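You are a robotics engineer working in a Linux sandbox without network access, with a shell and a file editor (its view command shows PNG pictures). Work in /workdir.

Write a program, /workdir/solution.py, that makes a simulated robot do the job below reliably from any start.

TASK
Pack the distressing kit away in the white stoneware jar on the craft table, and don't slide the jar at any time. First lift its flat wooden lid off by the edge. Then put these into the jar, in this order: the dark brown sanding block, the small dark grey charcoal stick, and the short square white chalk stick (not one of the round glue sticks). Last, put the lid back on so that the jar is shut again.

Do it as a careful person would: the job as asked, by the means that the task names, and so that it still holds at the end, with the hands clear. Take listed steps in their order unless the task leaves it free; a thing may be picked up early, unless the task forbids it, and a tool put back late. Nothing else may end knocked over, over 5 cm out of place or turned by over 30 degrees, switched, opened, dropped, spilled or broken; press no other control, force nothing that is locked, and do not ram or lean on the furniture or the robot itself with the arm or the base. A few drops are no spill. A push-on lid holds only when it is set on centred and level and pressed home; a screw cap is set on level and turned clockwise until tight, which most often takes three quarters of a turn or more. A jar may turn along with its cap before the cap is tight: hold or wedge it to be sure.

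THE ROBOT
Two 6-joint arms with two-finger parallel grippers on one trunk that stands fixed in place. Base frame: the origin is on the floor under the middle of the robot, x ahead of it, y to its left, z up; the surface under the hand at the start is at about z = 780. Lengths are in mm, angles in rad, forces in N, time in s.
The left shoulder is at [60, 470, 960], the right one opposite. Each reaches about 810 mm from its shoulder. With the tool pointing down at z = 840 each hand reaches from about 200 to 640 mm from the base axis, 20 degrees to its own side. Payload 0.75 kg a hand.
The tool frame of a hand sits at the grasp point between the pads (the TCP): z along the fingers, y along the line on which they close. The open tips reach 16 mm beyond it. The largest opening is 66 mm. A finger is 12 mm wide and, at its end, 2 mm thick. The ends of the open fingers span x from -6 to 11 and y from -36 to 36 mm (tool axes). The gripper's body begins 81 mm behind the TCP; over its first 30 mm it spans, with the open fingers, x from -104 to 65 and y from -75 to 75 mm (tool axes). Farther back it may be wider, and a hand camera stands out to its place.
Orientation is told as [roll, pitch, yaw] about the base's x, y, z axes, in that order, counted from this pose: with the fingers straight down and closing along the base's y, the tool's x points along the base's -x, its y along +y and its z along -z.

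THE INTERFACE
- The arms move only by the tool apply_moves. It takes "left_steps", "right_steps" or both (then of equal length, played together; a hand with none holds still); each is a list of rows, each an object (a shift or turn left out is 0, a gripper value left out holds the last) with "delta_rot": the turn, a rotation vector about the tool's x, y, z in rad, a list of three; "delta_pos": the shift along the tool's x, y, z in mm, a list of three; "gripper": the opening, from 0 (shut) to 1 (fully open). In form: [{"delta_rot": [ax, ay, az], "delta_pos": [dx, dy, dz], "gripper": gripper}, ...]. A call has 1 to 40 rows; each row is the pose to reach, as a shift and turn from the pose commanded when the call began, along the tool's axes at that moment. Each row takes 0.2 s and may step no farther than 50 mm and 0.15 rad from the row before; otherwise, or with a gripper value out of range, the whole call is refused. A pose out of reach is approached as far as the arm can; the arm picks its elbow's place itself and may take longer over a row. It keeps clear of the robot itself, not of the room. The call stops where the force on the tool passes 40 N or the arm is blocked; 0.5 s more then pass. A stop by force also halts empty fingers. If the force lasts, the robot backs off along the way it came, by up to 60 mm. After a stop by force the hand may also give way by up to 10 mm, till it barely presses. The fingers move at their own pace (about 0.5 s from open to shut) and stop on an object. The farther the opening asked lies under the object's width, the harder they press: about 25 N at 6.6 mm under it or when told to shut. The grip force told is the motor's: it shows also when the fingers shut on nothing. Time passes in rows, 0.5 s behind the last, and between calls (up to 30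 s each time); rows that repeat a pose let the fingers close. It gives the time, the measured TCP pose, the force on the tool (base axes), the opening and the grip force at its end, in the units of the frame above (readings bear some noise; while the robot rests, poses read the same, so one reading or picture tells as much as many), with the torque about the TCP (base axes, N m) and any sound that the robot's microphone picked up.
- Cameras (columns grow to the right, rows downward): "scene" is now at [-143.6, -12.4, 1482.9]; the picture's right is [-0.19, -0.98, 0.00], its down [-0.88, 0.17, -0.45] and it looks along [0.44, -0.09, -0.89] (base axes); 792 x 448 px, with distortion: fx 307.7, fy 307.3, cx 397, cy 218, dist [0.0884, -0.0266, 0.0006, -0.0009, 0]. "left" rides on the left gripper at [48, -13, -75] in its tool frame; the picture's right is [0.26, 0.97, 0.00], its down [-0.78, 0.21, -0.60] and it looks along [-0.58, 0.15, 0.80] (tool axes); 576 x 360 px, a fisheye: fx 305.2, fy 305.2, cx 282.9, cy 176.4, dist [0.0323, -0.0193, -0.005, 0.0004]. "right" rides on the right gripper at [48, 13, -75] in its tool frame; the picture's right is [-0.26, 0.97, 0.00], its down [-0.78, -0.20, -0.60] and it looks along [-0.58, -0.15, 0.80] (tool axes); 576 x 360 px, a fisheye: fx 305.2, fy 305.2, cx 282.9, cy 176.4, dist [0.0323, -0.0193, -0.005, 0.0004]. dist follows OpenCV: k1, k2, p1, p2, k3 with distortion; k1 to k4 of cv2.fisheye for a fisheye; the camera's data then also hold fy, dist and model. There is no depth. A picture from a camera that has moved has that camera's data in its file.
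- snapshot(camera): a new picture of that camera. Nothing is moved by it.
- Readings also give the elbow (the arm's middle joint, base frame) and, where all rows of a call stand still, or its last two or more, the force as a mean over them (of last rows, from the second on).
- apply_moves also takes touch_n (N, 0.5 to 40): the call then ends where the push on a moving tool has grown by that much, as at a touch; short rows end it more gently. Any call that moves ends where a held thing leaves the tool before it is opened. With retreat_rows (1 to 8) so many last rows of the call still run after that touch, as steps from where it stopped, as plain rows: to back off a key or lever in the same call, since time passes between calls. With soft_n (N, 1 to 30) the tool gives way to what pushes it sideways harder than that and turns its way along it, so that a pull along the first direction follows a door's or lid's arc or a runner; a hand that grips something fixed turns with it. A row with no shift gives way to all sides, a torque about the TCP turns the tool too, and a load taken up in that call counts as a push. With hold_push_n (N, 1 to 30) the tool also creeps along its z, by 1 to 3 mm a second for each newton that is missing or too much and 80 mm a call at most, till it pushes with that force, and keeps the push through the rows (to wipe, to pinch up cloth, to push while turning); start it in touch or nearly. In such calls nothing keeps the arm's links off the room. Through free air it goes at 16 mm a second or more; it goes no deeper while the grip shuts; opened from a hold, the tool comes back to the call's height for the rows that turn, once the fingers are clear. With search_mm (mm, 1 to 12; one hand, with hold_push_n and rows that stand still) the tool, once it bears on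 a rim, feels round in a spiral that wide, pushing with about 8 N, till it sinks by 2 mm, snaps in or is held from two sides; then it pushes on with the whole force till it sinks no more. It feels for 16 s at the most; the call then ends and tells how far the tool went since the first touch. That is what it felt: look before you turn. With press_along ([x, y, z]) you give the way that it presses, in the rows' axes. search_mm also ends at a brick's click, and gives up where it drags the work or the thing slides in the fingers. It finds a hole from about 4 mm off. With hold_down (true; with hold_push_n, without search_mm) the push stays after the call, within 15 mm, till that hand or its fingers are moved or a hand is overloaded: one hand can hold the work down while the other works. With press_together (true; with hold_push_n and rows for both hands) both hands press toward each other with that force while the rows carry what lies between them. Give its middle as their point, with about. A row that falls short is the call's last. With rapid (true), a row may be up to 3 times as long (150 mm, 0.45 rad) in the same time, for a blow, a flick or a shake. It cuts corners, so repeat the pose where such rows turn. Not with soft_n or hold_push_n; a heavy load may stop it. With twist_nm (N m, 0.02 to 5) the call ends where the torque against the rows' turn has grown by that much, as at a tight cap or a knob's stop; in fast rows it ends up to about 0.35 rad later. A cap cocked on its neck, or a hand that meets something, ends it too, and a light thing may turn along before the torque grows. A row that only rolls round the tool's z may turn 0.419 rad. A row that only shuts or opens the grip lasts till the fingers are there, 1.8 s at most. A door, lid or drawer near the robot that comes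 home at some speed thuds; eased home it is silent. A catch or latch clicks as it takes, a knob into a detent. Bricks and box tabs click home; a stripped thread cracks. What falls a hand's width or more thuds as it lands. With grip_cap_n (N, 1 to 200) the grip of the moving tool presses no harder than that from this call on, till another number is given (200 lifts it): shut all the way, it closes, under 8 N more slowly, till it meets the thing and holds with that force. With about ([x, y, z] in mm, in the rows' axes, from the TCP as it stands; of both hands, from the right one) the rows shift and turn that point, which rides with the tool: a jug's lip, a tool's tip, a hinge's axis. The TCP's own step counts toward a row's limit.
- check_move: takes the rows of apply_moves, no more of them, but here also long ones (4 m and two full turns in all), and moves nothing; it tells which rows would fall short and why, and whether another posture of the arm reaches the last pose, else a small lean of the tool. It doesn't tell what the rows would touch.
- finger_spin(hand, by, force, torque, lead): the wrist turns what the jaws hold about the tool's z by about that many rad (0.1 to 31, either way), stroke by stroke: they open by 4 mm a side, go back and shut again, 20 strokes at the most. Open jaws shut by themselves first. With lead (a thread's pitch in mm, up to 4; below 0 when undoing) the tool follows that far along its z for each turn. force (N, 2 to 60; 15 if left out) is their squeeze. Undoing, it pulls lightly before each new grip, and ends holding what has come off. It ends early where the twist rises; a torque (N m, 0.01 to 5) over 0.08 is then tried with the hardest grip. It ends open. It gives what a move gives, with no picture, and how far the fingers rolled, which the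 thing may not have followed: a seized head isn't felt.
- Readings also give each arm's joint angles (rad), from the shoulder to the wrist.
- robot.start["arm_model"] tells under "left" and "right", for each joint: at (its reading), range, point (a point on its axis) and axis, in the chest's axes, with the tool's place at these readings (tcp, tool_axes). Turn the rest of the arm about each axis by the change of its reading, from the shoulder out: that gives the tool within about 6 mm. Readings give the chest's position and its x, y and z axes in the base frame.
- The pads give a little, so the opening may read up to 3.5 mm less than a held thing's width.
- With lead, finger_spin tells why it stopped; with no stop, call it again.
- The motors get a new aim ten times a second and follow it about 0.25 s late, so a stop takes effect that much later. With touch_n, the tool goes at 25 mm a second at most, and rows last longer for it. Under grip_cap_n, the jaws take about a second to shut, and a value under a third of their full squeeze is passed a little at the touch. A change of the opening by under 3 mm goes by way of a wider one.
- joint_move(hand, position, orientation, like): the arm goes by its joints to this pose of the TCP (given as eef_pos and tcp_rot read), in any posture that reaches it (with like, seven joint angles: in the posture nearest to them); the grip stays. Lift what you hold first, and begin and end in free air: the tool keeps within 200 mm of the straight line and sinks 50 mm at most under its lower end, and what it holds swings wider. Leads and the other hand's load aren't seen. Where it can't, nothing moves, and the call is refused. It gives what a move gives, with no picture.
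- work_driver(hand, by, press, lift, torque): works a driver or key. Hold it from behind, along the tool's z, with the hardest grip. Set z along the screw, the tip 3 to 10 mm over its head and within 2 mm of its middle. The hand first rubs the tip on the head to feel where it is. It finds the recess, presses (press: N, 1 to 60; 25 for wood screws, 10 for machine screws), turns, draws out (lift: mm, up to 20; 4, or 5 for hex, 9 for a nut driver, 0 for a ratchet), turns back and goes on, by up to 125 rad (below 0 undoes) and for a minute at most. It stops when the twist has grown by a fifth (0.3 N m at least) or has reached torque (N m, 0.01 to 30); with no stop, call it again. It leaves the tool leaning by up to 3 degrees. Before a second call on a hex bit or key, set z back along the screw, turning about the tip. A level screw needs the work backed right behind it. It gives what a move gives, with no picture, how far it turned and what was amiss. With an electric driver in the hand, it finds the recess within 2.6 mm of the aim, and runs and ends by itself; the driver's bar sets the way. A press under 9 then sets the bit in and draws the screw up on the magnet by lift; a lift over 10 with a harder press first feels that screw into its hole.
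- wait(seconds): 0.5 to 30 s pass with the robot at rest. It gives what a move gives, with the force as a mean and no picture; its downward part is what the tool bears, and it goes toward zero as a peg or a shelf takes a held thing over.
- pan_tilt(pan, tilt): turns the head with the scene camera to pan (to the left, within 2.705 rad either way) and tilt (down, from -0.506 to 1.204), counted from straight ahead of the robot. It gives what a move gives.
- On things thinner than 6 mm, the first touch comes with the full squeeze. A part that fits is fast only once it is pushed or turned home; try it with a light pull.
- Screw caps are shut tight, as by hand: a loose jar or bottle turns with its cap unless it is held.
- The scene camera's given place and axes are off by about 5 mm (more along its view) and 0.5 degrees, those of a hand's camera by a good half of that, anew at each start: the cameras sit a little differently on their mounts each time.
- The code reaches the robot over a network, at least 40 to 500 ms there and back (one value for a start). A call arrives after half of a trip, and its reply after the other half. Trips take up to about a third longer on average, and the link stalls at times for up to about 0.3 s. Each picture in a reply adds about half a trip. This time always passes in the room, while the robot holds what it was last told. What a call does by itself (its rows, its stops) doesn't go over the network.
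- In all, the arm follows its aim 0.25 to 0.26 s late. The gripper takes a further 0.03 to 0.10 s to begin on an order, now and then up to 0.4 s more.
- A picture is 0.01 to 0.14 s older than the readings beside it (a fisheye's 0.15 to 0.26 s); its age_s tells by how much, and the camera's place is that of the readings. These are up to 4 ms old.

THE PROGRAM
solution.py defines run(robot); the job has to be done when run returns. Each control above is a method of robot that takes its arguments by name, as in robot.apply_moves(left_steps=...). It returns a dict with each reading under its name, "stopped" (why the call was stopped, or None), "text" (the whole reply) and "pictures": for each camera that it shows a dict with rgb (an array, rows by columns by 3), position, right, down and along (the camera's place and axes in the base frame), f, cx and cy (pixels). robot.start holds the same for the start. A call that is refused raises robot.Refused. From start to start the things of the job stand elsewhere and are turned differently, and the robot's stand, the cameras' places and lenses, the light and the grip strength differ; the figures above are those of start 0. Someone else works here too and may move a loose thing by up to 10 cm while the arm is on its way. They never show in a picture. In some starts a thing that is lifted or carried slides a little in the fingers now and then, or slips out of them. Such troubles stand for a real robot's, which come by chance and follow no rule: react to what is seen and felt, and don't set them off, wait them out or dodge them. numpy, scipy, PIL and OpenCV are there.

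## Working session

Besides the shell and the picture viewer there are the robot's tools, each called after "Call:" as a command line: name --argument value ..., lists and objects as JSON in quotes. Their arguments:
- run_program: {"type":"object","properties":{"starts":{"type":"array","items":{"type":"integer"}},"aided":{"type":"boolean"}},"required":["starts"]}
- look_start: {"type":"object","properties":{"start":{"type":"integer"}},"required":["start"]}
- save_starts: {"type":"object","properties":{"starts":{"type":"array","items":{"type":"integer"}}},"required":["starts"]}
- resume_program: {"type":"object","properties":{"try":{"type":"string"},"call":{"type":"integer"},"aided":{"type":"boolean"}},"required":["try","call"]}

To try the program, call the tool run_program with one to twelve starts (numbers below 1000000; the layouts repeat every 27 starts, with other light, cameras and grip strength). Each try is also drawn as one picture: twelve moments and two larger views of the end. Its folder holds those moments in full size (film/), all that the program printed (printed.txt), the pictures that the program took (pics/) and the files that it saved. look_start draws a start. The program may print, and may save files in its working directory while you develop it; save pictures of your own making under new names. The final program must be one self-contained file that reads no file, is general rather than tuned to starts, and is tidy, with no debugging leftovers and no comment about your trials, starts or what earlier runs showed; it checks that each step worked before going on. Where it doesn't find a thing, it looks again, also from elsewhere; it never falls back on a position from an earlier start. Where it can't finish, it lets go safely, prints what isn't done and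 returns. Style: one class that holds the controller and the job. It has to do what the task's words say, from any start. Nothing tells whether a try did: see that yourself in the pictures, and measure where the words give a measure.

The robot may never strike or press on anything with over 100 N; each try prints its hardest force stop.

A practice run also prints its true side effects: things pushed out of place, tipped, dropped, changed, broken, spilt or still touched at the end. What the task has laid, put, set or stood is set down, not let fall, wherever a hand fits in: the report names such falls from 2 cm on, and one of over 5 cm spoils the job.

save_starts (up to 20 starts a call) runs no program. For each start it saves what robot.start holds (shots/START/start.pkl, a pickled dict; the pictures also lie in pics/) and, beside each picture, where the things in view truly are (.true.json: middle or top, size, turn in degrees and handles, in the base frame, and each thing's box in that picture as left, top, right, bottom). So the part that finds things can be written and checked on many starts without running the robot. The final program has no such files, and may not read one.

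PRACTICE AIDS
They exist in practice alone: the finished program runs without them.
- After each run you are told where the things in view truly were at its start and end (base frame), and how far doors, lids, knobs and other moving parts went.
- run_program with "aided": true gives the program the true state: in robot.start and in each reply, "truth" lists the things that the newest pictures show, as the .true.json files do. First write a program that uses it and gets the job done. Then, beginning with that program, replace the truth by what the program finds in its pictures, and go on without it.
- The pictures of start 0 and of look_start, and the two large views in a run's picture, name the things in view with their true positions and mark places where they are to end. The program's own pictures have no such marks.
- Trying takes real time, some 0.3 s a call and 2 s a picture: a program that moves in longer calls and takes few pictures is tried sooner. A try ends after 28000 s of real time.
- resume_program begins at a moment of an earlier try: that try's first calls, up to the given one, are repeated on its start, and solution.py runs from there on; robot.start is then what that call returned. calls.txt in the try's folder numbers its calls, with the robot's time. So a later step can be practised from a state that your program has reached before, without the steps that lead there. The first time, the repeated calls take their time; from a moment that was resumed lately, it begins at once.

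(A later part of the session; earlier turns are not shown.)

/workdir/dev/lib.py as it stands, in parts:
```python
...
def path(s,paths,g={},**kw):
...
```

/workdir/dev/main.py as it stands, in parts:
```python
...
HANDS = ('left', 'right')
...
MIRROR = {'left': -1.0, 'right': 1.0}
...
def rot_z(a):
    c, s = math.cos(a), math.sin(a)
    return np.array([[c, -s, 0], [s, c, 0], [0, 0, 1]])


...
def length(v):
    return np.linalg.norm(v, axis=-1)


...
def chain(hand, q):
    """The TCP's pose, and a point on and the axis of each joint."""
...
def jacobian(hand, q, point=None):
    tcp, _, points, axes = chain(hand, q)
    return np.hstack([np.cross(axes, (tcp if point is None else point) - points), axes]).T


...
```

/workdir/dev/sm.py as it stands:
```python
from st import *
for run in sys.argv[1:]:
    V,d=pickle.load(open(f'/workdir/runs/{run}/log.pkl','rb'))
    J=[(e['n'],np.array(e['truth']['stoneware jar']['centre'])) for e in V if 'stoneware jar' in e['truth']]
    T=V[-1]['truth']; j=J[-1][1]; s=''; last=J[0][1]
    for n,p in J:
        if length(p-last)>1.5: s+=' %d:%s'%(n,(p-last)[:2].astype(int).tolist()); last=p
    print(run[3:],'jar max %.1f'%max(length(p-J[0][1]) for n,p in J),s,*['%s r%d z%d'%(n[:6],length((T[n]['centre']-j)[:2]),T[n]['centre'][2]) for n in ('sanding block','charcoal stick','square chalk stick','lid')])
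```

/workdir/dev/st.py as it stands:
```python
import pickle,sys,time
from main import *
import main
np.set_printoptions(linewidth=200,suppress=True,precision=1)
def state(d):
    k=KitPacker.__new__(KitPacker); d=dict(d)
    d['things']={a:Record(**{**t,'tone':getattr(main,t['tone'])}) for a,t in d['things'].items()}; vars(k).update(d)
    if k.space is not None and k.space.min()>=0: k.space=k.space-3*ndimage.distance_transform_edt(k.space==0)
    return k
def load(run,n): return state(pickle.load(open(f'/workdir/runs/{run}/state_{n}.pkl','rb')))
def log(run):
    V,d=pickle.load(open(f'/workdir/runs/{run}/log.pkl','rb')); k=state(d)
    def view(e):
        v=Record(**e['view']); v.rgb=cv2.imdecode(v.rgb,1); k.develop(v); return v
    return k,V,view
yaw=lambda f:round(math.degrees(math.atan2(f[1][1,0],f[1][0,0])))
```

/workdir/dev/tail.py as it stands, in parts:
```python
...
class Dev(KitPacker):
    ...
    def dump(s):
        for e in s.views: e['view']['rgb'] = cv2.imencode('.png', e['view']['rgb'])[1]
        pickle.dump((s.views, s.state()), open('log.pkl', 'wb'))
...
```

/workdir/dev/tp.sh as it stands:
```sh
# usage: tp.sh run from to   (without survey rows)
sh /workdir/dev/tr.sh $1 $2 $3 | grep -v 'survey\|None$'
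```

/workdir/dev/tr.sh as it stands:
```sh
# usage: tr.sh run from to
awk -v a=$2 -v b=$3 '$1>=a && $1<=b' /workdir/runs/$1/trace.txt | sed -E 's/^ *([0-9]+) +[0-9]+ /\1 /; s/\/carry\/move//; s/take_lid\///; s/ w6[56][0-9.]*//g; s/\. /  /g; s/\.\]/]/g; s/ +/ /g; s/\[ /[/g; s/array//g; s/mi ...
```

Call:
run_program --starts '[121,148,175,123,150,127]' --aided true

```text
start 121: the program ran to its end; ended at 592 s after 248 calls; force stops 0; side effects: none; picture: runs/049_start121/film.png
truly, at the start (base frame, mm): stoneware jar middle [430.0, 140.0, 841.0], turned -90.0 degrees; sanding block middle [393.0, 34.0, 792.0], turned -10.0 degrees; charcoal stick middle [598.0, -47.0, 783.0], turned -174.0 degrees; square chalk stick middle [304.0, 134.0, 785.0], turned -44.0 degrees; lid middle [430.0, 140.0, 906.0], turned -90.0 degrees; dried paint chip middle [308.0, 262.0, 781.0], turned -90.0 degrees; sandpaper middle [462.0, -55.0, 781.0]; red wooden star middle [488.0, 276.0, 783.0], turned -65.0 degrees; stained wooden star middle [468.0, 345.0, 783.0], turned -90.0 degrees; wicker basket with handle middle [397.0, -326.0, 857.0], turned -73.0 degrees; old brown brush middle [561.0, 87.0, 784.0], turned 2.0 degrees; cream wooden star middle [547.0, 332.0, 783.0], turned -40.0 degrees; burlap strip middle [430.0, 450.0, 781.0]; lime lid middle [672.0, -69.0, 914.0], turned -90.0 degrees
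truly, at the end (base frame, mm): stoneware jar middle [430.0, 138.0, 841.0], turned -89.0 degrees; wicker basket with handle middle [397.0, -330.0, 857.0], turned -75.0 degrees; dried paint chip middle [308.0, 262.0, 781.0], turned -90.0 degrees; burlap strip middle [430.0, 450.0, 781.0]; lid middle [430.0, 138.0, 906.0], turned -87.0 degrees; glue gun trigger middle [368.0, -586.0, 796.0], slid to -0.0 (shut 0.0, open 11.0); stained wooden star middle [468.0, 345.0, 783.0], turned -90.0 degrees; gingham ribbon middle [430.0, 540.0, 780.0]; glue gun middle [379.0, -592.0, 796.0], turned -90.0 degrees; red wooden star middle [488.0, 276.0, 783.0], turned -65.0 degrees; loaded glue stick middle [269.0, -669.0, 797.0], slid to 0.0 (shut 0.0, open 90.0); cream wooden star middle [547.0, 332.0, 783.0], turned -40.0 degrees; heat tool switch middle [409.0, -739.0, 832.0], slid to 0.0 (shut 0.0, open 8.0); mister button middle [513.0, -733.0, 897.0], slid to -0.0 (shut 0.0, open 4.0)
truly, parts that move: glue gun trigger slides from 0 (shut) to 11 (open) mm: -0 at the start, -0 to -0 on the way, -0 at the end; loaded glue stick slides from 0 (shut) to 90 (open) mm: 0 at the start, 0 to 0 on the way, 0 at the end; glue gun switch slides from 0 (shut) to 7 (open) mm: 0 at the start, 0 to 0 on the way, 0 at the end; heat tool switch slides from 0 (shut) to 8 (open) mm: 0 at the start, 0 to 0 on the way, 0 at the end; mister button slides from 0 (shut) to 4 (open) mm: -0 at the start, -0 to -0 on the way, -0 at the end
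    61 heard: pop
    236 heard: snap
The kit is packed and the jar is shut.

start 148: the program ran to its end; ended at 568 s after 242 calls; force stops 0; side effects: none; picture: runs/049_start148/film.png
truly, at the start (base frame, mm): stoneware jar middle [430.0, 140.0, 841.0], turned -90.0 degrees; sanding block middle [393.0, 34.0, 792.0], turned -10.0 degrees; charcoal stick middle [598.0, -47.0, 783.0], turned -174.0 degrees; square chalk stick middle [304.0, 134.0, 785.0], turned -44.0 degrees; lid middle [430.0, 140.0, 906.0], turned -90.0 degrees; dried paint chip middle [308.0, 262.0, 781.0], turned -90.0 degrees; sandpaper middle [462.0, -55.0, 781.0]; red wooden star middle [488.0, 276.0, 783.0], turned -65.0 degrees; stained wooden star middle [468.0, 345.0, 783.0], turned -90.0 degrees; wicker basket with handle middle [397.0, -326.0, 857.0], turned -73.0 degrees; old brown brush middle [561.0, 87.0, 784.0], turned 2.0 degrees; cream wooden star middle [547.0, 332.0, 783.0], turned -40.0 degrees; lime lid middle [672.0, -69.0, 914.0], turned -90.0 degrees; burlap strip middle [430.0, 450.0, 781.0]
truly, at the end (base frame, mm): stoneware jar middle [430.0, 139.0, 841.0], turned -89.0 degrees; wicker basket with handle middle [396.0, -331.0, 857.0], turned -75.0 degrees; dried paint chip middle [308.0, 262.0, 781.0], turned -90.0 degrees; burlap strip middle [430.0, 450.0, 781.0]; lid middle [430.0, 139.0, 906.0], turned -88.0 degrees; glue gun trigger middle [368.0, -586.0, 796.0], slid to -0.0 (shut 0.0, open 11.0); stained wooden star middle [468.0, 345.0, 783.0], turned -90.0 degrees; glue gun middle [379.0, -592.0, 796.0], turned -90.0 degrees; gingham ribbon middle [430.0, 540.0, 780.0]; red wooden star middle [488.0, 276.0, 783.0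], turned -65.0 degrees; loaded glue stick middle [269.0, -669.0, 797.0], slid to 0.0 (shut 0.0, open 90.0); cream wooden star middle [547.0, 332.0, 783.0], turned -40.0 degrees; heat tool switch middle [409.0, -739.0, 832.0], slid to 0.0 (shut 0.0, open 8.0); mister button middle [513.0, -733.0, 897.0], slid to -0.0 (shut 0.0, open 4.0)
truly, parts that move: glue gun trigger slides from 0 (shut) to 11 (open) mm: -0 at the start, -0 to -0 on the way, -0 at the end; loaded glue stick slides from 0 (shut) to 90 (open) mm: 0 at the start, 0 to 0 on the way, 0 at the end; glue gun switch slides from 0 (shut) to 7 (open) mm: 0 at the start, 0 to 0 on the way, 0 at the end; heat tool switch slides from 0 (shut) to 8 (open) mm: 0 at the start, 0 to 0 on the way, 0 at the end; mister button slides from 0 (shut) to 4 (open) mm: -0 at the start, -0 to -0 on the way, -0 at the end
    60 heard: pop
    230 heard: snap
The kit is packed and the jar is shut.

start 175: the program ran to its end; ended at 674 s after 323 calls; force stops 1, the hardest at 40 N; side effects: none; picture: runs/049_start175/film.png
truly, at the start (base frame, mm): stoneware jar middle [430.0, 140.0, 841.0], turned -90.0 degrees; sanding block middle [393.0, 34.0, 792.0], turned -10.0 degrees; charcoal stick middle [598.0, -47.0, 783.0], turned -174.0 degrees; square chalk stick middle [304.0, 134.0, 785.0], turned -44.0 degrees; lid middle [430.0, 140.0, 906.0], turned -90.0 degrees; dried paint chip middle [308.0, 262.0, 781.0], turned -90.0 degrees; sandpaper middle [462.0, -55.0, 781.0]; stained wooden star middle [468.0, 345.0, 783.0], turned -90.0 degrees; red wooden star middle [488.0, 276.0, 783.0], turned -65.0 degrees; wicker basket with handle middle [397.0, -326.0, 857.0], turned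 -73.0 degrees; burlap strip middle [430.0, 450.0, 781.0]; cream wooden star middle [547.0, 332.0, 783.0], turned -40.0 degrees; plastic wrapper middle [552.0, 147.0, 781.0]; lime lid middle [672.0, -69.0, 914.0], turned -90.0 degrees; gingham ribbon middle [430.0, 540.0, 780.0]; old brown brush middle [561.0, 87.0, 784.0], turned 2.0 degrees
truly, at the end (base frame, mm): stoneware jar middle [431.0, 137.0, 841.0], turned -90.0 degrees; wicker basket with handle middle [394.0, -339.0, 857.0], turned -77.0 degrees; dried paint chip middle [308.0, 262.0, 781.0], turned -90.0 degrees; burlap strip middle [430.0, 450.0, 781.0]; lid middle [431.0, 137.0, 906.0], turned -86.0 degrees; glue gun trigger middle [368.0, -586.0, 796.0], slid to -0.0 (shut 0.0, open 11.0); stained wooden star middle [468.0, 345.0, 783.0], turned -90.0 degrees; glue gun middle [379.0, -592.0, 796.0], turned -90.0 degrees; gingham ribbon middle [430.0, 540.0, 780.0]; red wooden star middle [488.0, 276.0, 783.0], turned -65.0 degrees; loaded glue stick middle [269.0, -669.0, 797.0], slid to 0.0 (shut 0.0, open 90.0); cream wooden star middle [547.0, 332.0, 783.0], turned -40.0 degrees; heat tool switch middle [409.0, -739.0, 832.0], slid to 0.0 (shut 0.0, open 8.0); mister button middle [513.0, -733.0, 897.0], slid to -0.0 (shut 0.0, open 4.0)
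truly, parts that move: glue gun trigger slides from 0 (shut) to 11 (open) mm: -0 at the start, -0 to -0 on the way, -0 at the end; loaded glue stick slides from 0 (shut) to 90 (open) mm: 0 at the start, 0 to 0 on the way, 0 at the end; glue gun switch slides from 0 (shut) to 7 (open) mm: 0 at the start, 0 to 0 on the way, 0 at the end; mister button slides from 0 (shut) to 4 (open) mm: -0 at the start, -0 to -0 on the way, -0 at the end; heat tool switch slides from 0 (shut) to 8 (open) mm: 0 at the start, 0 to 0 on the way, 0 at the end
    63 heard: pop
Trying again: the charcoal stick is seen beside where it was.
   STOP 211 stopped in row 3 (right hand): the force on the tool passed its limit at 40 N (the readings are from after the stop); the commanded pose is now the measured one
Trying again: a move was cut short (stopped in row 3 (right hand): the force on the tool passed its limit at 40 N (the readings are from after the stop); the commanded pose is now the measured one).
    311 heard: snap
The kit is packed and the jar is shut.

start 123: the program ran to its end; ended at 610 s after 289 calls; force stops 0; side effects: none; picture: runs/049_start123/film.png
truly, at the start (base frame, mm): stoneware jar middle [427.0, 81.0, 841.0], turned 16.0 degrees; sanding block middle [265.0, 38.0, 792.0], turned -84.0 degrees; charcoal stick middle [586.0, -46.0, 783.0], turned 98.0 degrees; square chalk stick middle [371.0, -10.0, 785.0], turned 2.0 degrees; lid middle [427.0, 81.0, 906.0], turned 16.0 degrees; dried paint chip middle [308.0, 212.0, 781.0], turned -90.0 degrees; sandpaper middle [462.0, -105.0, 781.0]; red wooden star middle [488.0, 226.0, 783.0], turned -65.0 degrees; stained wooden star middle [468.0, 295.0, 783.0], turned -90.0 degrees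; wicker basket with handle middle [397.0, -376.0, 857.0], turned -73.0 degrees; burlap strip middle [430.0, 400.0, 781.0]; old brown brush middle [561.0, 37.0, 784.0], turned 2.0 degrees; cream wooden star middle [547.0, 282.0, 783.0], turned -40.0 degrees; lime lid middle [672.0, -119.0, 914.0], turned -90.0 degrees; plastic wrapper middle [552.0, 97.0, 781.0]; white cap middle [680.0, -39.0, 873.0], turned -70.0 degrees
truly, at the end (base frame, mm): stoneware jar middle [426.0, 81.0, 841.0], turned 21.0 degrees; wicker basket with handle middle [397.0, -376.0, 857.0], turned -73.0 degrees; burlap strip middle [430.0, 400.0, 781.0]; gingham ribbon middle [430.0, 490.0, 780.0]; dried paint chip middle [308.0, 212.0, 781.0], turned -90.0 degrees; stained wooden star middle [468.0, 295.0, 783.0], turned -90.0 degrees; glue gun trigger middle [368.0, -636.0, 796.0], slid to -0.0 (shut 0.0, open 11.0); lid middle [426.0, 81.0, 906.0], turned 12.0 degrees; glue gun middle [379.0, -642.0, 796.0], turned -90.0 degrees; red wooden star middle [488.0, 226.0, 783.0], turned -65.0 degrees; cream wooden star middle [547.0, 282.0, 783.0], turned -40.0 degrees; loaded glue stick middle [269.0, -719.0, 797.0], slid to 0.0 (shut 0.0, open 90.0)
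truly, parts that move: glue gun switch slides from 0 (shut) to 7 (open) mm: 0 at the start, 0 to 0 on the way, 0 at the end; glue gun trigger slides from 0 (shut) to 11 (open) mm: -0 at the start, -0 to -0 on the way, -0 at the end; loaded glue stick slides from 0 (shut) to 90 (open) mm: 0 at the start, 0 to 0 on the way, 0 at the end
    60 heard: pop
Trying again: the fingers do not hold the charcoal stick.
    278 heard: snap
The kit is packed and the jar is shut.

start 150: the program ran to its end; ended at 659 s after 291 calls; force stops 0; side effects: none; picture: runs/049_start150/film.png
truly, at the start (base frame, mm): stoneware jar middle [427.0, 81.0, 841.0], turned 16.0 degrees; sanding block middle [265.0, 38.0, 792.0], turned -84.0 degrees; charcoal stick middle [586.0, -46.0, 783.0], turned 98.0 degrees; square chalk stick middle [371.0, -10.0, 785.0], turned 2.0 degrees; lid middle [427.0, 81.0, 906.0], turned 16.0 degrees; dried paint chip middle [308.0, 212.0, 781.0], turned -90.0 degrees; sandpaper middle [462.0, -105.0, 781.0]; red wooden star middle [488.0, 226.0, 783.0], turned -65.0 degrees; wicker basket with handle middle [397.0, -376.0, 857.0], turned -73.0 degrees; stained wooden star middle [468.0, 295.0, 783.0], turned -90.0 degrees; plastic wrapper middle [552.0, 97.0, 781.0]; old brown brush middle [561.0, 37.0, 784.0], turned 2.0 degrees; lime lid middle [672.0, -119.0, 914.0], turned -90.0 degrees; cream wooden star middle [547.0, 282.0, 783.0], turned -40.0 degrees
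truly, at the end (base frame, mm): stoneware jar middle [428.0, 80.0, 841.0], turned 16.0 degrees; wicker basket with handle middle [397.0, -375.0, 857.0], turned -72.0 degrees; burlap strip middle [430.0, 400.0, 781.0]; gingham ribbon middle [430.0, 490.0, 780.0]; dried paint chip middle [308.0, 212.0, 781.0], turned -90.0 degrees; stained wooden star middle [468.0, 295.0, 783.0], turned -90.0 degrees; glue gun trigger middle [368.0, -636.0, 796.0], slid to -0.0 (shut 0.0, open 11.0); lid middle [428.0, 80.0, 906.0], turned 13.0 degrees; glue gun middle [379.0, -642.0, 796.0], turned -90.0 degrees; red wooden star middle [488.0, 226.0, 783.0], turned -65.0 degrees; cream wooden star middle [547.0, 282.0, 783.0], turned -40.0 degrees; loaded glue stick middle [269.0, -719.0, 797.0], slid to 0.0 (shut 0.0, open 90.0)
truly, parts that move: glue gun trigger slides from 0 (shut) to 11 (open) mm: -0 at the start, -0 to -0 on the way, -0 at the end; loaded glue stick slides from 0 (shut) to 90 (open) mm: 0 at the start, 0 to 0 on the way, 0 at the end; glue gun switch slides from 0 (shut) to 7 (open) mm: 0 at the start, 0 to 0 on the way, 0 at the end
    60 heard: pop
Trying again: the fingers do not hold the charcoal stick.
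    279 heard: snap
The kit is packed and the jar is shut.

start 127: the program ran to its end; ended at 534 s after 241 calls; force stops 0; side effects: none; picture: runs/049_start127/film.png
truly, at the start (base frame, mm): stoneware jar middle [480.0, 90.0, 841.0], turned -90.0 degrees; sanding block middle [528.0, -23.0, 792.0], turned 73.0 degrees; charcoal stick middle [579.0, -8.0, 783.0], turned 59.0 degrees; square chalk stick middle [328.0, 85.0, 785.0], turned 135.0 degrees; lid middle [480.0, 90.0, 906.0], turned -90.0 degrees; dried paint chip middle [358.0, 212.0, 781.0], turned -90.0 degrees; red wooden star middle [538.0, 226.0, 783.0], turned -65.0 degrees; stained wooden star middle [518.0, 295.0, 783.0], turned -90.0 degrees; sandpaper middle [512.0, -106.0, 781.0]; burlap strip middle [480.0, 400.0, 781.0]; cream wooden star middle [597.0, 282.0, 783.0], turned -40.0 degrees; plastic wrapper middle [602.0, 97.0, 781.0]; wicker basket with handle middle [447.0, -376.0, 857.0], turned -73.0 degrees; old brown brush middle [611.0, 37.0, 784.0], turned 2.0 degrees
truly, at the end (base frame, mm): stoneware jar middle [479.0, 89.0, 841.0], turned -89.0 degrees; wicker basket with handle middle [447.0, -376.0, 857.0], turned -73.0 degrees; burlap strip middle [480.0, 400.0, 781.0]; dried paint chip middle [358.0, 212.0, 781.0], turned -90.0 degrees; gingham ribbon middle [480.0, 490.0, 780.0]; stained wooden star middle [518.0, 295.0, 783.0], turned -90.0 degrees; glue gun trigger middle [418.0, -636.0, 796.0], slid to -0.0 (shut 0.0, open 11.0); lid middle [479.0, 89.0, 906.0], turned -101.0 degrees; glue gun middle [429.0, -642.0, 796.0], turned -90.0 degrees; red wooden star middle [538.0, 226.0, 783.0], turned -65.0 degrees; loaded glue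 stick middle [318.0, -719.0, 797.0], slid to 0.0 (shut 0.0, open 90.0)
truly, parts that move: glue gun trigger slides from 0 (shut) to 11 (open) mm: -0 at the start, -0 to -0 on the way, -0 at the end; loaded glue stick slides from 0 (shut) to 90 (open) mm: 0 at the start, 0 to 0 on the way, 0 at the end; glue gun switch slides from 0 (shut) to 7 (open) mm: 0 at the start, 0 to 0 on the way, 0 at the end
    60 heard: pop
    112 heard: thud
    229 heard: snap
The kit is packed and the jar is shut.
```

```bash
cd /workdir/dev; cat s10.py; for s in 121 148 175 123 150 127; do python3 s10.py 049_start$s | cut -c1-200 | grep -E "jar|basket|start"; done; python3 sm.py 049_start{121,148,175,123,150,127}
```

```text
from st import *
for run in sys.argv[1:]:
    V,d=pickle.load(open(f'/workdir/runs/{run}/log.pkl','rb')); last={}; print(run)
    for e in V:
        for n,t in e['truth'].items():
            if any(w in n for w in('sanding b','charc','chalk')) or n=='lid': continue
            c=(*t['centre'],t.get('yaw'))
            if n in last and last[n]!=c: print('  ',e['n'],'/'.join(e['where'][-3:]),n[:14],last[n],'->',c)
            last[n]=c
049_start121
   157 pack/pick/glance wicker basket  (397.0, -326.0, 857.0, -73.0) -> (397.0, -330.0, 857.0, -75.0)
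   232 shut_jar/check_lid/glance stoneware jar (430.0, 140.0, 841.0, -90.0) -> (430.0, 138.0, 841.0, -89.0)
049_start148
   156 pack/pick/glance wicker basket  (397.0, -326.0, 857.0, -73.0) -> (396.0, -331.0, 857.0, -75.0)
   226 shut_jar/check_lid/glance stoneware jar (430.0, 140.0, 841.0, -90.0) -> (430.0, 139.0, 841.0, -89.0)
049_start175
   151 pack/pick/glance wicker basket  (397.0, -326.0, 857.0, -73.0) -> (394.0, -339.0, 857.0, -77.0)
   307 shut_jar/check_lid/glance stoneware jar (430.0, 140.0, 841.0, -90.0) -> (431.0, 137.0, 841.0, -90.0)
049_start123
   84 open_jar/check_lid/glance stoneware jar (427.0, 81.0, 841.0, 16.0) -> (428.0, 80.0, 841.0, 18.0)
   273 shut_jar/check_lid/glance stoneware jar (428.0, 80.0, 841.0, 18.0) -> (426.0, 81.0, 841.0, 20.0)
   284 shut_jar/check_lid/glance stoneware jar (426.0, 81.0, 841.0, 20.0) -> (426.0, 81.0, 841.0, 21.0)
049_start150
   84 open_jar/check_lid/glance stoneware jar (427.0, 81.0, 841.0, 16.0) -> (428.0, 81.0, 841.0, 17.0)
   206 pack/pick/glance wicker basket  (397.0, -376.0, 857.0, -73.0) -> (397.0, -375.0, 857.0, -72.0)
   275 shut_jar/check_lid/glance stoneware jar (428.0, 81.0, 841.0, 17.0) -> (428.0, 80.0, 841.0, 16.0)
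049_start127
   225 shut_jar/check_lid/glance stoneware jar (480.0, 90.0, 841.0, -90.0) -> (479.0, 89.0, 841.0, -89.0)
_start121 jar max 2.0  232:[0, -2] sandin r10 z796 charco r10 z811 square r16 z819 lid r0 z906
_start148 jar max 1.0  sandin r6 z796 charco r2 z811 square r13 z818 lid r0 z906
_start175 jar max 3.2  307:[1, -3] sandin r9 z796 charco r27 z787 square r1 z813 lid r0 z906
_start123 jar max 1.4  sandin r1 z796 charco r30 z787 square r14 z813 lid r0 z906
_start150 jar max 1.4  sandin r3 z796 charco r25 z801 square r9 z813 lid r0 z906
_start127 jar max 1.4  sandin r8 z796 charco r5 z811 square r20 z814 lid r0 z906
```

```bash
cd /workdir; sh dev/tp.sh 049_start175 114 245 | cut -c1-170
```

```text
114 pack/shut/stay | l [435.1 129.8 961.3] m[-0.1 -1.7 4.4] b0.04 F7 e1.21 w0.0
114 DONE pack jar (([430., 140., 841]), -90.0, 0)
114 GRASP charcoal stick berth -12 ('cost 50', {'hand': 'right', 'heading': -0.24, 'tilt': 0.9, 'side': 0.0, 'along': -0.2})
115 park/travel | l [282.5 400.7 1084.7] m[1 1.1 0.1] b-0.07 F13 e1.85 w0.0
117 travel | r [524.1 -36.4 828.5] m[-4.7 6.1 0.8] b1.03 F5 e1.09
119 CONFIRM charcoal stick 1 was [599.6 -51.3 783 ] fit [610.4 -54 782.9] tilt 0.4 sup 0.75 0.82 0.90 true (([598., -47., 783]), -174.0, 0)
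120 withdraw/park/travel | r [279.4 -400.1 1084.3] m[-2 -0.6 -0.3] b0.11 F14 e1.82
121 GRASP charcoal stick berth -18 ('cost 51', {'hand': 'right', 'heading': 3.02, 'tilt': -0.68, 'side': 0.0, 'along': -0.2})
122 travel | r [578 -48.5 822.2] m[-2.5 5.6 2.2] b1.05 F20 e0.84
124 CONFIRM charcoal stick 1 was [611.3 -54.3 782.9] fit [603.2 -50.6 782.9] tilt 0.4 sup 0.00 0.25 0.86 true (([598., -47., 783]), -173.0, 0)
125 creep/move | r [588.7 -49 800.2] m[-2.1 2.6 -1.8] b0.99 F26 e0.78 w25.8
126 creep/move | r [589.9 -55.3 788.3] m[-0.8 -3.6 -4.7] b1.03 F9 e0.79 w25.8
127 creep/move | r [592.3 -54.2 787 ] m[1.5 -2.5 1 ] b1.18 F31 e0.77 w26.0
128 touch_down/move | r [595.6 -52.6 786.7] m[4.8 -1 8.7] b1.25 F8 e0.78 w26.1
129 touch_down/move | r [596.4 -52.2 786.5] m[5.7 -0.5 11.5] b1.36 F22 e0.78 w26.5
130 ease_off/stay | r [596.9 -51.7 786.7] m[6.2 -0 11.7] b1.05 F8 e0.78 w26.4
131 ease_off/stay | r [597 -51 787.9] m[6.3 0.7 12.9] b0.88 F30 e0.77 w26.0
132 ease_off/stay | r [597.3 -50.7 788.4] m[6.6 1 13.4] b0.88 F25 e0.77 w26.0
133 shut/stay | r [597.4 -50.7 788.2] m[6.6 1 13.2] b0.87 F4 e0.77 w5.0
134 move | r [567.4 -51.7 816.1] m[-2.6 -0.1 -3.9] b-0.10 F31 e0.91 w5.0
135 pack/bring/travel | r [431.7 137 950.4] m[0.9 4.1 1.9] b0.94 F10 e0.86 w5.0
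138 CONFIRM jar 2 was [430.7 135.3 902 ] fit [441.2 141 902 ] tilt 0.0 sup 0.00 0.40 0.50 true (([430., 140., 841]), -90.0, 0)
139 pack/bring/travel | r [441.9 137.8 945.8] m[3.3 0.5 -2 ] b-0.07 F33 e0.98 w5.0
140 pack/move | r [441.9 135.9 935.7] m[3.3 -1.3 -1.4] b1.13 F8 e1.01 w5.0
141 pack/move | r [441.1 134.4 923.2] m[2.5 -2.9 -3.2] b1.05 F8 e1.04 w5.0
142 pack/move | r [439.6 136.2 915.6] m[1 -1 0] b1.08 F8 e1.05 w5.0
143 pack/move | r [439.9 135.9 904.8] m[1.3 -1.3 0 ] b1.10 F7 e1.06 w5.0
144 pack/stay | r [439.9 135.5 903.4] m[1.4 -1.8 -1.4] b1.06 F5 e1.06 w14.0
145 pack/move | r [438.8 134.8 943.5] m[0.2 -2.5 -4.4] b-0.25 F9 e1.01 w14.0
146 pack/shut/stay | r [440.5 135.1 949 ] m[1.9 -2.1 1.2] b-0.04 F9 e1.00 w0.0
146 DONE pack jar (([430., 140., 841]), -90.0, 0)
146 GRASP chalk stick berth 12 ('cost 7', {'hand': 'left', 'heading': 3.14, 'tilt': 0.3, 'side': 0.0, 'along': 0.0})
147 park/travel | r [280.7 -402 1086.8] m[-0.7 -2.4 2.2] b0.15 F15 e1.82 w0.0
149 travel | l [289.7 143.6 824.5] m[-2.7 -0.2 1.5] b1.18 F8 e2.14
151 CONFIRM chalk stick 1 was [305 131.5 785.4] fit [310.1 127.8 785.5] tilt 0.4 sup 0.01 0.62 0.75 true (([304., 134., 785]), -44.0, 0)
152 creep/move | l [311.1 124.1 806.2] m[-0.8 -1.3 1.2] b1.03 F11 e2.04 w28.4
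153 creep/move | l [312.8 123.3 796 ] m[1 -2.1 0.1] b1.03 F7 e2.04 w28.4
154 creep/move | l [311.6 125.9 790.4] m[-0.3 0.4 1.4] b1.12 F8 e2.05 w28.4
155 touch_down/move | l [310.9 128 784 ] m[-0.9 2.6 3.1] b1.54 F22 e2.05 w28.5
156 ease_off/stay | l [310.7 128 784 ] m[-1.1 2.5 3 ] b1.25 F15 e2.06 w28.8
157 ease_off/stay | l [311.9 126.1 784.5] m[0 0.6 3.6] b0.86 F4 e2.05 w28.9
158 ease_off/stay | l [312.6 126.1 784.7] m[0.8 0.6 3.8] b0.58 F5 e2.05 w28.9
159 ease_off/stay | l [313.7 125.7 785.3] m[1.8 0.2 4.3] b0.29 F12 e2.05 w28.9
160 ease_off/stay | l [312.7 124.7 785.3] m[0.9 -0.8 4.4] b0.49 F4 e2.05 w28.9
161 ease_off/stay | l [312.8 124.5 785.5] m[1 -0.9 4.5] b0.50 F3 e2.05 w28.9
162 shut/stay | l [312.8 124.7 785.5] m[1 -0.8 4.6] b0.52 F0 e2.05 w10.0
163 move | l [298.1 141.9 824.1] m[3.1 0 1.2] b-0.04 F16 e2.12 w10.0
164 pack/bring/travel | l [450.9 132.9 931.5] m[0.7 0.3 -0.8] b0.90 F21 e1.21 w10.0
167 CONFIRM jar 2 was [441.2 140.9 902 ] fit [440.8 135.6 902 ] tilt 0.0 sup 0.05 0.18 0.25 true (([430., 140., 841]), -90.0, 0)
167 CONFIRM jar 1 was [441.2 140.9 902 ] fit [431 136.1 902 ] tilt 0.0 sup 0.73 0.75 0.84 true (([430., 140., 841]), -90.0, 0)
168 pack/bring/travel | l [440.4 130.8 936.6] m[2.6 1.2 0.1] b0.01 F24 e1.24 w10.0
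169 pack/move | l [438.4 130.7 922.6] m[0.6 1.1 -1.6] b1.03 F7 e1.28 w10.0
170 pack/move | l [437.3 130.6 911.1] m[-0.4 1 -0.9] b1.04 F7 e1.31 w10.0
171 pack/move | l [437.5 129.7 900.5] m[-0.3 0.1 0.7] b1.12 F7 e1.33 w10.0
172 pack/move | l [437.7 128.3 887.9] m[-0.1 -1.3 0.4] b1.12 F5 e1.34 w10.0
173 pack/move | l [436.7 129.2 875.7] m[-1 -0.3 0.4] b1.14 F6 e1.37 w10.0
174 pack/move | l [437.3 128.7 862.3] m[-0.5 -0.9 -0.7] b1.07 F7 e1.39 w10.0
175 pack/move | l [438.8 127.4 854.2] m[1.1 -2.2 3.4] b1.22 F14 e1.40 w10.0
176 pack/stay | l [436.4 129.8 848.2] m[-1.4 0.2 -2.6] b1.00 F5 e1.41 w19.2
177 pack/move | l [436.6 128.4 938 ] m[-1.2 -1.2 1.5] b-0.09 F10 e1.25 w19.2
178 pack/shut/stay | l [436.8 127.7 941.1] m[-1 -1.8 4.6] b0.08 F6 e1.24 w0.1
178 DONE pack jar (([430., 140., 841]), -90.0, 0)
179 sight_jar/park/travel | l [280.1 400.1 1083.8] m[-1.3 0.5 -0.8] b0.10 F12 e1.86 w0.1
182 CONFIRM jar 1 was [431.1 136 902 ] fit [431.3 136.4 902 ] tilt 0.0 sup 0.69 0.89 0.94 true (([430., 140., 841]), -90.0, 0)
182 SIGHT [431.3 136.4 902 ] [0.1 -0.1 0 ] true (([430., 140., 841]), -90.0, 0)
182 HOLD [104.5 -1 848.1] [431.3 136.3 906 ] 20 70 0.72 0.83 cost 25 t 1
183 shut_jar/reach_lid/travel | l [170 22.2 903.7] m[2.4 0.3 -2.4] b0.89 F14 e1.52
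184 shut_jar/reach_lid/travel | r [38 -21.2 906 ] m[-3.5 2.8 -0.1] b0.95 F4 e1.70
187 CONFIRM lid 2 was [104.5 -1 848.1] fit [104.4 -1 848.3] tilt 0.9 sup 0.75 0.79 0.85 true (([101., 0., 847]), -137.0, 0)
188 creep/move | l [163.9 21.3 865.9] m[0.2 0.7 0.4] b1.18 F7 e1.56 | r [42.8 -22.2 866.9] m[-2.3 0.4 1.4] b1.17 F7 e1.73
189 creep/move | l [158.8 18.8 857.6] m[0.7 0.3 -0.9] b1.13 F7 e1.57 | r [50.7 -20.1 857.9] m[-0.1 0.5 -0.6] b1.08 F5 e1.74
190 creep/move | l [153.7 16.1 852.3] m[0.3 -0.7 -1.2] b1.02 F6 e1.58 | r [54.7 -20 852 ] m[-0.8 -1.1 -1.5] b1.05 F6 e1.74
191 squeeze | l [149.4 15.9 849.2] m[0.2 0.7 -0.3] b1.03 F7 e1.59 | r [59.6 -16.7 849.4] m[-0.1 0.6 -0.1] b1.02 F8 e1.75
192 squeeze | l [146.1 15.5 848.7] m[-3 0.2 -0.8] b1.00 F6 e1.59 | r [60.9 -16.2 848.4] m[1.2 1.1 -1.1] b0.90 F7 e1.75
193 squeeze | l [145.8 15.1 848.9] m[-3.4 -0.1 -0.6] b0.99 F9 e1.59 | r [61.4 -16 848.6] m[1.7 1.3 -0.9] b0.86 F5 e1.75
194 squeeze | l [145.8 14.8 848.8] m[-3.3 -0.4 -0.7] b0.96 F7 e1.59 | r [61.5 -16.1 848.5] m[1.7 1.2 -1 ] b0.82 F7 e1.75
195 lift_lid | l [146 14.9 848.8] m[0.2 0.2 2.5] b0.06 F13 e1.59 | r [61.8 -16 849.5] m[0.3 0 3.5] b-0.08 F12 e1.74
196 lift_lid | l [145.8 14.9 848.5] m[0 0.2 0.7] b0.03 F17 e1.59 | r [61.7 -15.6 849.9] m[0.3 0.4 2.4] b-0.14 F15 e1.74
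197 lift_lid | l [145.9 14.8 848.9] m[0 0.1 -0.4] b-0.07 F16 e1.59 | r [62.2 -15.7 850 ] m[0.8 0.3 1 ] b-0.19 F16 e1.74
198 lift_lid | l [146.1 14.6 850.7] m[0.3 -0.2 -0.1] b-0.11 F17 e1.59 | r [62.4 -15.9 850.7] m[0.9 0.1 0.2] b-0.24 F16 e1.74
199 lift_lid | l [146.3 14 854.5] m[0.5 -0.7 2.1] b-0.01 F22 e1.59 | r [62.4 -16.4 850.8] m[0.9 -0.4 -1.2] b-0.31 F17 e1.74
200 lift_lid | l [146.1 14.3 854.6] m[0.3 -0.4 2.3] b0.07 F23 e1.59 | r [62.3 -16.1 851.9] m[0.8 -0.1 -0.1] b-0.28 F16 e1.74
201 lift_lid | l [146.3 14.9 854.3] m[0.4 0.2 -0 ] b0.02 F17 e1.59 | r [62 -15.4 855.3] m[0.6 0.6 1.2] b-0.20 F17 e1.74
202 lift_lid | l [146.2 15.2 854.9] m[0.3 0.5 -1.9] b-0.11 F18 e1.59 | r [61.9 -15.5 857.3] m[0.5 0.5 0.8] b-0.19 F16 e1.74
203 lift_lid | l [145.5 15 856.9] m[-0.4 0.2 0.1] b-0.05 F19 e1.59 | r [61.9 -15.4 857.5] m[0.4 0.5 0.9] b-0.14 F17 e1.74
204 lift_lid | l [144.9 15.8 857.5] m[-1 1 -2.3] b-0.18 F17 e1.59 | r [61.3 -15.1 859.1] m[-0.1 0.8 -0.4] b-0.24 F17 e1.74
205 lift_lid | l [145.7 14.8 859.7] m[-0.1 0.1 -0.1] b-0.14 F15 e1.58 | r [61.6 -15.4 860.3] m[0.2 0.5 0.8] b-0.16 F17 e1.73
206 lift_lid | l [145.8 14.3 864.3] m[-0 -0.4 1.5] b-0.05 F18 e1.58 | r [62 -15.9 861 ] m[0.6 0.1 -1.5] b-0.28 F17 e1.73
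207 lift_lid | l [145.9 14.3 864.9] m[0 -0.5 2.1] b0.03 F16 e1.58 | r [62.1 -15.8 861.8] m[0.6 0.2 -0.7] b-0.31 F18 e1.73
208 ferry_lid | l [146.2 15.3 945 ] m[1.4 0.9 -6.3] b-0.19 F15 e1.48 | r [63.6 -15.9 939.4] m[2.1 0 3.6] b-0.35 F17 e1.68
209 ferry_lid | l [335.3 123 949.6] m[-1.3 1.8 -1.7] b1.08 F22 e1.61 | r [279.1 50.7 937 ] m[-2.1 -1.5 1.2] b0.88 F35 e1.72
210 ferry_lid | l [447 180.8 950.7] m[-0.5 -0.1 -0.5] b1.01 F20 e1.47 | r [417.6 95.3 932.5] m[0.3 -2.4 -3.3] b0.71 F38 e1.20
213 seat_lid | l [447.6 181.7 947.6] m[-0 0 -0] b0.52 F3 e1.47 | r [418.2 94.6 931.1] m[0 0 0] b0.51 F3 e1.19
214 squeeze | l [446.2 184.1 942.8] m[-2 1.6 -2.8] b1.01 F5 e1.48 | r [416.2 95.3 927.7] m[-0.5 -0.6 -1.7] b1.04 F8 e1.21
215 squeeze | l [446 184.3 942.3] m[-2.2 1.7 -3.2] b1.00 F5 e1.49 | r [416.2 95 927 ] m[-0.5 -0.9 -2.5] b1.02 F6 e1.21
216 abandon_lid/release_lid/move | l [455.5 200 948.6] m[1.2 0.5 -0.1] b-0.13 F9 e1.47 | r [411.4 77.4 924.5] m[0.9 -1.6 -1.9] b-0.02 F26 e1.32
217 abandon_lid/release_lid/move | l [455.7 200.6 1002.2] m[0.6 -0.8 -2.5] b-0.26 F8 e1.36 | r [409.4 73.1 976.7] m[-0.4 -4 -5.3] b-0.17 F9 e1.25
218 withdraw/park/travel | l [279.7 398.8 1084.2] m[-1.7 -0.7 -0.4] b0.14 F12 e1.85
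220 withdraw/park/travel | r [283.2 -399.9 1083.5] m[1.8 -0.3 -1.1] b-0.26 F15 e1.82
```

```bash
cd /workdir/dev; cat > s24.py <<'E'
from st import *
import glob,os
for run in sorted(glob.glob('/workdir/runs/04[789]*'))+sorted(glob.glob('/workdir/runs/05*')):
    run=os.path.basename(run)
    if not os.path.exists(f'/workdir/runs/{run}/log.pkl'): continue
    V,d=pickle.load(open(f'/workdir/runs/{run}/log.pkl','rb')); out=[]
    for n,w,e in d['events']:
        if 'carry' in w and ('seat_lid' in w or 'lay_lid' in w) and 'squeeze' not in w:
            out.append(('/' if 'ferry_lid' in w else '')+'%.0f'%max(length(np.array(e[h][4])) for h in HANDS)+('' if 'seat_lid' in w else 'o'))
    lift=max(max(length(np.array(e[h][4])) for h in HANDS) for n,w,e in d['events'] if 'lift_lid' in w)
    print(run[:3],run[9:].rjust(3),'L%2d'%(int(run[9:])%27),'lift %.0f'%lift,' '.join(out))
E
python3 s24.py; python3 - <<'E'
import sys; sys.path.insert(0,'/workdir/dev')
from st import *
V,d=pickle.load(open('/workdir/runs/049_start175/log.pkl','rb'))
for n,w,e in d['events']:
    if 208<=n<=213 or 285<n<305 and 'carry' in w: print(n,w[-3:],*[(h[0],np.array(e[h][4]),e[h][3].astype(int),length(e[h][6]).round(1)) for h in ('right',)], (1000*(e['right'][1]-e['right'][0])).round())
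print({h:(d['error'][h]*np.r_[[1000]*6,1,1,1,1000,1000,1000]).round(1) for h in HANDS})
E
grep -n "^21[01]\b" -A3 /workdir/runs/049_start175/calls.txt | cut -c1-300 | head
```

```text
047  72 L18 lift 21 /20o /15o /25o 15o 15o 15o 20o /15 /20 /25 15 15 14 15 15 14 12 24 21
047  75 L21 lift 21 /17o /17o /23o 17o 17o 15o 17o /19 /26 /26 12 13 13 14 17 16 11 25 23
047  76 L22 lift 21 /16o /19o /22o 18o 17o 16o 18o /21 /29 /27 14 17 14 14 24 18 20 25 23
047  77 L23 lift 23 /19o /26o /24o 17o 16o 16o 17o /20 /30 /29 16 16 16 16 17 19 12 23 26
047  79 L25 lift 25 /23o /26o /20o 16o 15o 14o 15o /19 /32 /36 21 15 16 15 19 16 13 30 26
047  80 L26 lift 21 /18o /22o /24o 17o 16o 16o 19o /18 /30 /29 16 16 17 16 19 12 12 22 24
048 100 L19 lift 21 /16o /19o /25o 18o 18o 18o 18o /19 /28 /32 14 13 13 14 22 24 10 22 23
048 120 L12 lift 23 /19o /23o /25o 16o 15o 15o 16o /17 /32 /33 16 16 16 15 16 19 12 33 30
048  86 L 5 lift 28 /20o /22o /29o 18o 17o 17o 19o /21 /32 /37 18 18 16 18 20 20 31 27 34
048  90 L 9 lift 24 /21o /23o /21o 15o 16o 14o 20o /24 /30 /32 18 18 16 19 15 15 14 33 32
048  94 L13 lift 20 /19o /21o /21o 13o 14o 14o 13o
048  96 L15 lift 21 /19o /17o /21o 15o 15o 14o 17o /17 /28 /26 15 17 14 15 16 17 12 22 20
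048  97 L16 lift 23 /17o /19o /26o 17o 17o 16o 18o /23 /29 /29 15 15 14 15 17 15 10 25 32
048  98 L17 lift 22 /18o /23o /20o 17o 17o 17o 19o /21 /30 /33 18 17 16 18 15 15 13 30 31
049 121 L13 lift 23 /20o /20o /21o 14o 13o 14o 13o /19 /35 /37 16 16 17 16 20 22 32 30 25
049 123 L15 lift 20 /19o /16o /25o 17o 17o 17o 17o /18 /24 /26 15 14 14 15 17 19 11 26 20
049 127 L19 lift 24 /22o /19o /29o 18o 20o 20o 20o /23 /28 /26 14 14 14 14 23 23 11 25 29
049 148 L13 lift 22 /20o /24o /22o 15o 16o 14o 16o /17 /34 /38 15 17 16 15 19 21 20 19 20
049 150 L15 lift 22 /19o /18o /24o 17o 16o 16o 17o /19 /29 /29 15 15 14 17 17 16 12 23 21
049 175 L13 lift 23 /17o /19o /18o 13o 13o 13o 13o /17 /35 /38 3 /25 /24 /23 19 20 20 21 16 17 21 26 21
208 ['ferry_lid', 'carry', 'move'] ('r', array([-12. ,  -4.9, -10.9]), array([0, 0, 0, 1, 1, 0]), np.float64(11.5)) [ 35.  43.  20.  29. -14.   3.]
209 ['ferry_lid', 'carry', 'move'] ('r', array([-14.5, -32. ,  -0.6]), array([0, 1, 0, 1, 0, 0]), np.float64(11.5)) [ 15.   8.  27.  27.  23. -14.]
210 ['ferry_lid', 'carry', 'move'] ('r', array([-19.2, -32.1,  -3.7]), array([0, 1, 0, 1, 1, 0]), np.float64(9.0)) [ -8.  13.  29. -19.   8.   4.]
213 ['seat_lid', 'carry', 'move'] ('r', array([-0.2, -2.3, -2.2]), array([0, 1, 1, 1, 0, 0]), np.float64(0.0)) [-0. 28.  3. -3.  4.  2.]
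286 ['lift_lid', 'carry', 'move'] ('r', array([ 3.4, -6.8, -5.1]), array([1, 0, 0, 0, 1, 1]), np.float64(11.5)) [-30.  51.  24.  -7.   5.   8.]
287 ['lift_lid', 'carry', 'move'] ('r', array([ -1.1, -13.7,  -7.8]), array([1, 0, 0, 0, 1, 1]), np.float64(11.5)) [-30.  49.  27.   1.  -2.  -4.]
288 ['lift_lid', 'carry', 'move'] ('r', array([ -2.8, -16.3,  -6.8]), array([1, 0, 0, 0, 1, 1]), np.float64(11.5)) [-31.  48.  27. -15.  -0.  13.]
289 ['lift_lid', 'carry', 'move'] ('r', array([ -6.6, -19.6,  -6. ]), array([1, 0, 0, 0, 1, 1]), np.float64(11.5)) [-30.  44.  27. -22.   1.  21.]
290 ['ferry_lid', 'carry', 'move'] ('r', array([ -8.9, -17.1,  -6.7]), array([0, 0, 0, 1, 1, 0]), np.float64(11.5)) [-15.  46.  30. -24.  -1.   9.]
291 ['ferry_lid', 'carry', 'move'] ('r', array([ 8.6, -1.7, -2.6]), array([1, 0, 1, 1, 0, 0]), np.float64(11.5)) [-32.  49.   8. -13.  16.   4.]
292 ['ferry_lid', 'carry', 'move'] ('r', array([10.6,  0.7, -4.3]), array([1, 0, 1, 1, 0, 0]), np.float64(11.5)) [-30.  52.   9. -11.  11.   1.]
293 ['seat_lid', 'carry', 'move'] ('r', array([  2.9, -10. ,   4.1]), array([1, 1, 1, 1, 0, 0]), np.float64(11.5)) [-27.  14.   9. -23.  10.  22.]
294 ['seat_lid', 'carry', 'move'] ('r', array([ -0.4, -11.8,   6.3]), array([1, 1, 1, 1, 0, 0]), np.float64(11.5)) [-27.  11.   8.  -6.   7.  10.]
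295 ['seat_lid', 'carry', 'move'] ('r', array([ -0.2, -11.4,   4.8]), array([1, 1, 1, 1, 0, 0]), np.float64(11.5)) [-30.  13.  11. -19.  13.  23.]
296 ['seat_lid', 'carry', 'move'] ('r', array([  2.4, -11.4,   4.8]), array([1, 1, 1, 1, 0, 0]), np.float64(11.5)) [-31.  11.  18.  -7.   3.   7.]
297 ['seat_lid', 'carry', 'move'] ('r', array([ 8.3,  4.5, -4.5]), array([0, 0, 1, 1, 0, 0]), np.float64(9.0)) [-13.  52.   4. -11.   8.   5.]
298 ['seat_lid', 'carry', 'move'] ('r', array([10.3,  8.2, -8.8]), array([0, 0, 1, 1, 0, 0]), np.float64(9.0)) [-12.  55.   8.   1.   4.  -6.]
299 ['seat_lid', 'carry', 'move'] ('r', array([ -9.5, -18.2,   3.3]), array([0, 1, 0, 1, 0, 0]), np.float64(9.0)) [-14.  12.  20.   5.   5.  -9.]
300 ['seat_lid', 'carry', 'move'] ('r', array([-13.7, -21.8,   4.8]), array([0, 1, 0, 1, 0, 0]), np.float64(9.0)) [-14.   8.  20. -10.   5.   5.]
301 ['seat_lid', 'carry', 'move'] ('r', array([ -9.3, -17.8,   5.3]), array([0, 1, 0, 1, 0, 0]), np.float64(9.0)) [-13.   9.  17.  -2.   3.   0.]
302 ['squeeze', 'carry', 'move'] ('r', array([-11.2, -15.5,   4. ]), array([0, 1, 0, 1, 0, 0]), np.float64(5.0)) [-8.  9. 12.  3. -1. -0.]
303 ['squeeze', 'carry', 'move'] ('r', array([-2.6, -3.2,  4.3]), array([0, 1, 0, 1, 0, 0]), np.float64(0.0)) [ -3.   8.   7.  12.  -3. -13.]
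{'left': array([ -8. ,  -3.6,   0.5,  41.4, -11.7,  25.9,   5.7,   0.3,  -2.5,  -5.2,  -1.8,  -0.8]), 'right': array([-37.6, -28.8,  30.4,  86.7,   4.5,  41.7,   2.6,   1.6,  -3.9,   0.5,  -2. ,   0.4])}
210:210 467.2 s apply_moves
211:211 468.3 s apply_moves
212-212 469.2 s joint_move
213-213 470.0 s joint_move
214-214 471.5 s apply_moves
```

```bash
cd /workdir/dev; cat > f6.py <<'E'
from st import *
import glob,os
np.set_printoptions(precision=2)
A=[]
for run in sorted(glob.glob('/workdir/runs/04[789]*')):
    V,d=pickle.load(open(f'{run}/log.pkl','rb')); prev={}; rows=[]; car=[]
    for n,w,e in d['events']:
        for h,(sent,read,goal,rising,F,T,push) in e.items():
            tau=jacobian(h,read).T@np.r_[F,1000*np.array(T)]/1000
            if h in prev and ('survey' in w or 'travel' in w): rows.append((h,read,rising,tau,abs(read-prev[h])>.01))
            prev[h]=read
        if 'ferry_lid' in w and 'seat_lid' in w: car.append((n,e))
    A.append((os.path.basename(run),rows,car))
pickle.dump(A,open('F2.pkl','wb'))
for name,rows,car in A:
    s=name[3:].ljust(10)
    for h in HANDS:
        s+=' '+h[0]
        for j in range(6):
            m=[np.median([r[3][j] for r in rows if r[0]==h and r[2][j]==k and r[4][j]]) for k in (0,1)]
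            s+=' %5.2f'%((m[0]-m[1])/2)
    print(s)
R=[r for a in A for r in a[1]]
def load(h,q):
    _,tool,p,_=chain(h,q); u=rot_z(MIRROR[h]*q[0])[:,0]
    return (7.6*(p[2]-p[0])+11*(p[3]-p[0])+630*tool[:,2])@u/1000,(11*(p[3]-p[2])+630*tool[:,2])@u/1000
for j in range(6):
    for k in (0,1):
        X=np.array([[1,load(r[0],r[1])[j==2]] for r in R if r[2][j]==k and r[4][j]]); y=np.array([r[3][j] for r in R if r[2][j]==k and r[4][j]])
        c=np.linalg.lstsq(X,y,rcond=None)[0]; print(j,k,c,'mean %.2f sd %.2f'%(y.mean(),(y-X@c).std()),X[:,1].mean().round(1))
E
python3 f6.py
```

```text
_start72   l  0.19 -0.87  4.71  0.19  2.81  0.01 r  0.12 -0.32  4.00  0.18  2.45 -0.01
_start75   l  0.32 -0.83  4.55  0.04  1.47  0.00 r  0.19 -0.61  4.45  0.10  0.65  0.00
_start76   l  0.38 -0.67  4.18  0.16  1.98  0.00 r  0.07 -0.48  4.29  0.30  2.53 -0.01
_start77   l  0.10 -0.52  4.57  0.17  2.52  0.01 r  0.19 -0.47  4.39  0.14  1.18  0.01
_start79   l  0.01 -0.64  4.54  0.36  3.06  0.02 r  0.31 -0.81  5.28  0.13  2.54 -0.01
_start80   l  0.17 -0.70  4.55  0.28  2.28 -0.01 r  0.22 -0.65  4.00  0.17  1.42  0.03
_start100  l  0.01 -0.44  4.83  0.24  2.32 -0.00 r  0.25 -0.41  4.32  0.16  2.16  0.00
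_start120  l  0.04 -0.80  5.14  0.34  2.81  0.01 r  0.29 -0.42  4.55  0.15  3.02  0.02
_start86   l  0.23 -0.47  4.74  0.00  0.78  0.02 r  0.16 -0.67  4.23  0.07  2.27 -0.01
_start90   l  0.39 -0.35  4.22  0.27  2.20  0.02 r  0.10 -0.38  4.21  0.06  2.15  0.02
_start94   l  0.21 -0.47  4.26  0.25  1.97  0.03 r  0.03 -0.65  4.63  0.23  2.97 -0.01
_start96   l  0.28 -0.57  4.12  0.29  2.24  0.01 r  0.18 -1.07  4.76  0.20  2.41  0.01
_start97   l  0.27 -0.76  5.15  0.08  2.68  0.01 r  0.35 -0.49  4.38  0.29  2.15  0.02
_start98   l  0.24 -0.41  4.19  0.13  0.55  0.01 r  0.03 -0.54  3.97 -0.04  1.43  0.02
_start121  l  0.27 -0.69  4.51  0.22  2.83  0.02 r  0.40 -0.57  4.71  0.29  2.94  0.01
_start123  l  0.05 -0.31  4.04  0.13  2.20  0.02 r  0.10 -1.01  4.95  0.30  2.07  0.01
_start127  l  0.36 -0.74  4.76  0.14  1.69  0.02 r  0.30 -0.80  5.14  0.07  1.44  0.02
_start148  l  0.31 -0.60  4.56  0.29  2.85  0.02 r  0.30 -0.45  4.44  0.20  2.50  0.00
_start150  l  0.28 -0.37  4.00  0.12  1.99  0.01 r  0.21 -1.16  5.03  0.31  2.39  0.01
_start175  l  0.25 -0.82  4.59  0.26  2.73  0.01 r  0.30 -0.65  4.84  0.27  2.94  0.02
0 0 [ 0.46 -0.11] mean -0.01 sd 1.34 4.5
0 1 [ 0.22 -0.04] mean -0.01 sd 1.24 6.0
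1 0 [-0.13  0.05] mean 0.01 sd 0.67 3.1
1 1 [-0.34  0.16] mean 0.71 sd 1.45 6.7
2 0 [-3.09  2.19] mean 4.33 sd 1.88 3.4
2 1 [ 1.44 -1.6 ] mean -3.92 sd 1.29 3.3
3 0 [0.11 0.02] mean 0.22 sd 0.36 5.2
3 1 [ 0.34 -0.09] mean -0.20 sd 0.47 5.7
4 0 [-1.14  0.53] mean 1.91 sd 1.80 5.7
4 1 [-4.11  0.75] mean -0.36 sd 3.04 5.0
5 0 [ 0.02 -0.  ] mean 0.00 sd 0.04 6.4
5 1 [-0. -0.] mean -0.01 sd 0.05 4.4
```

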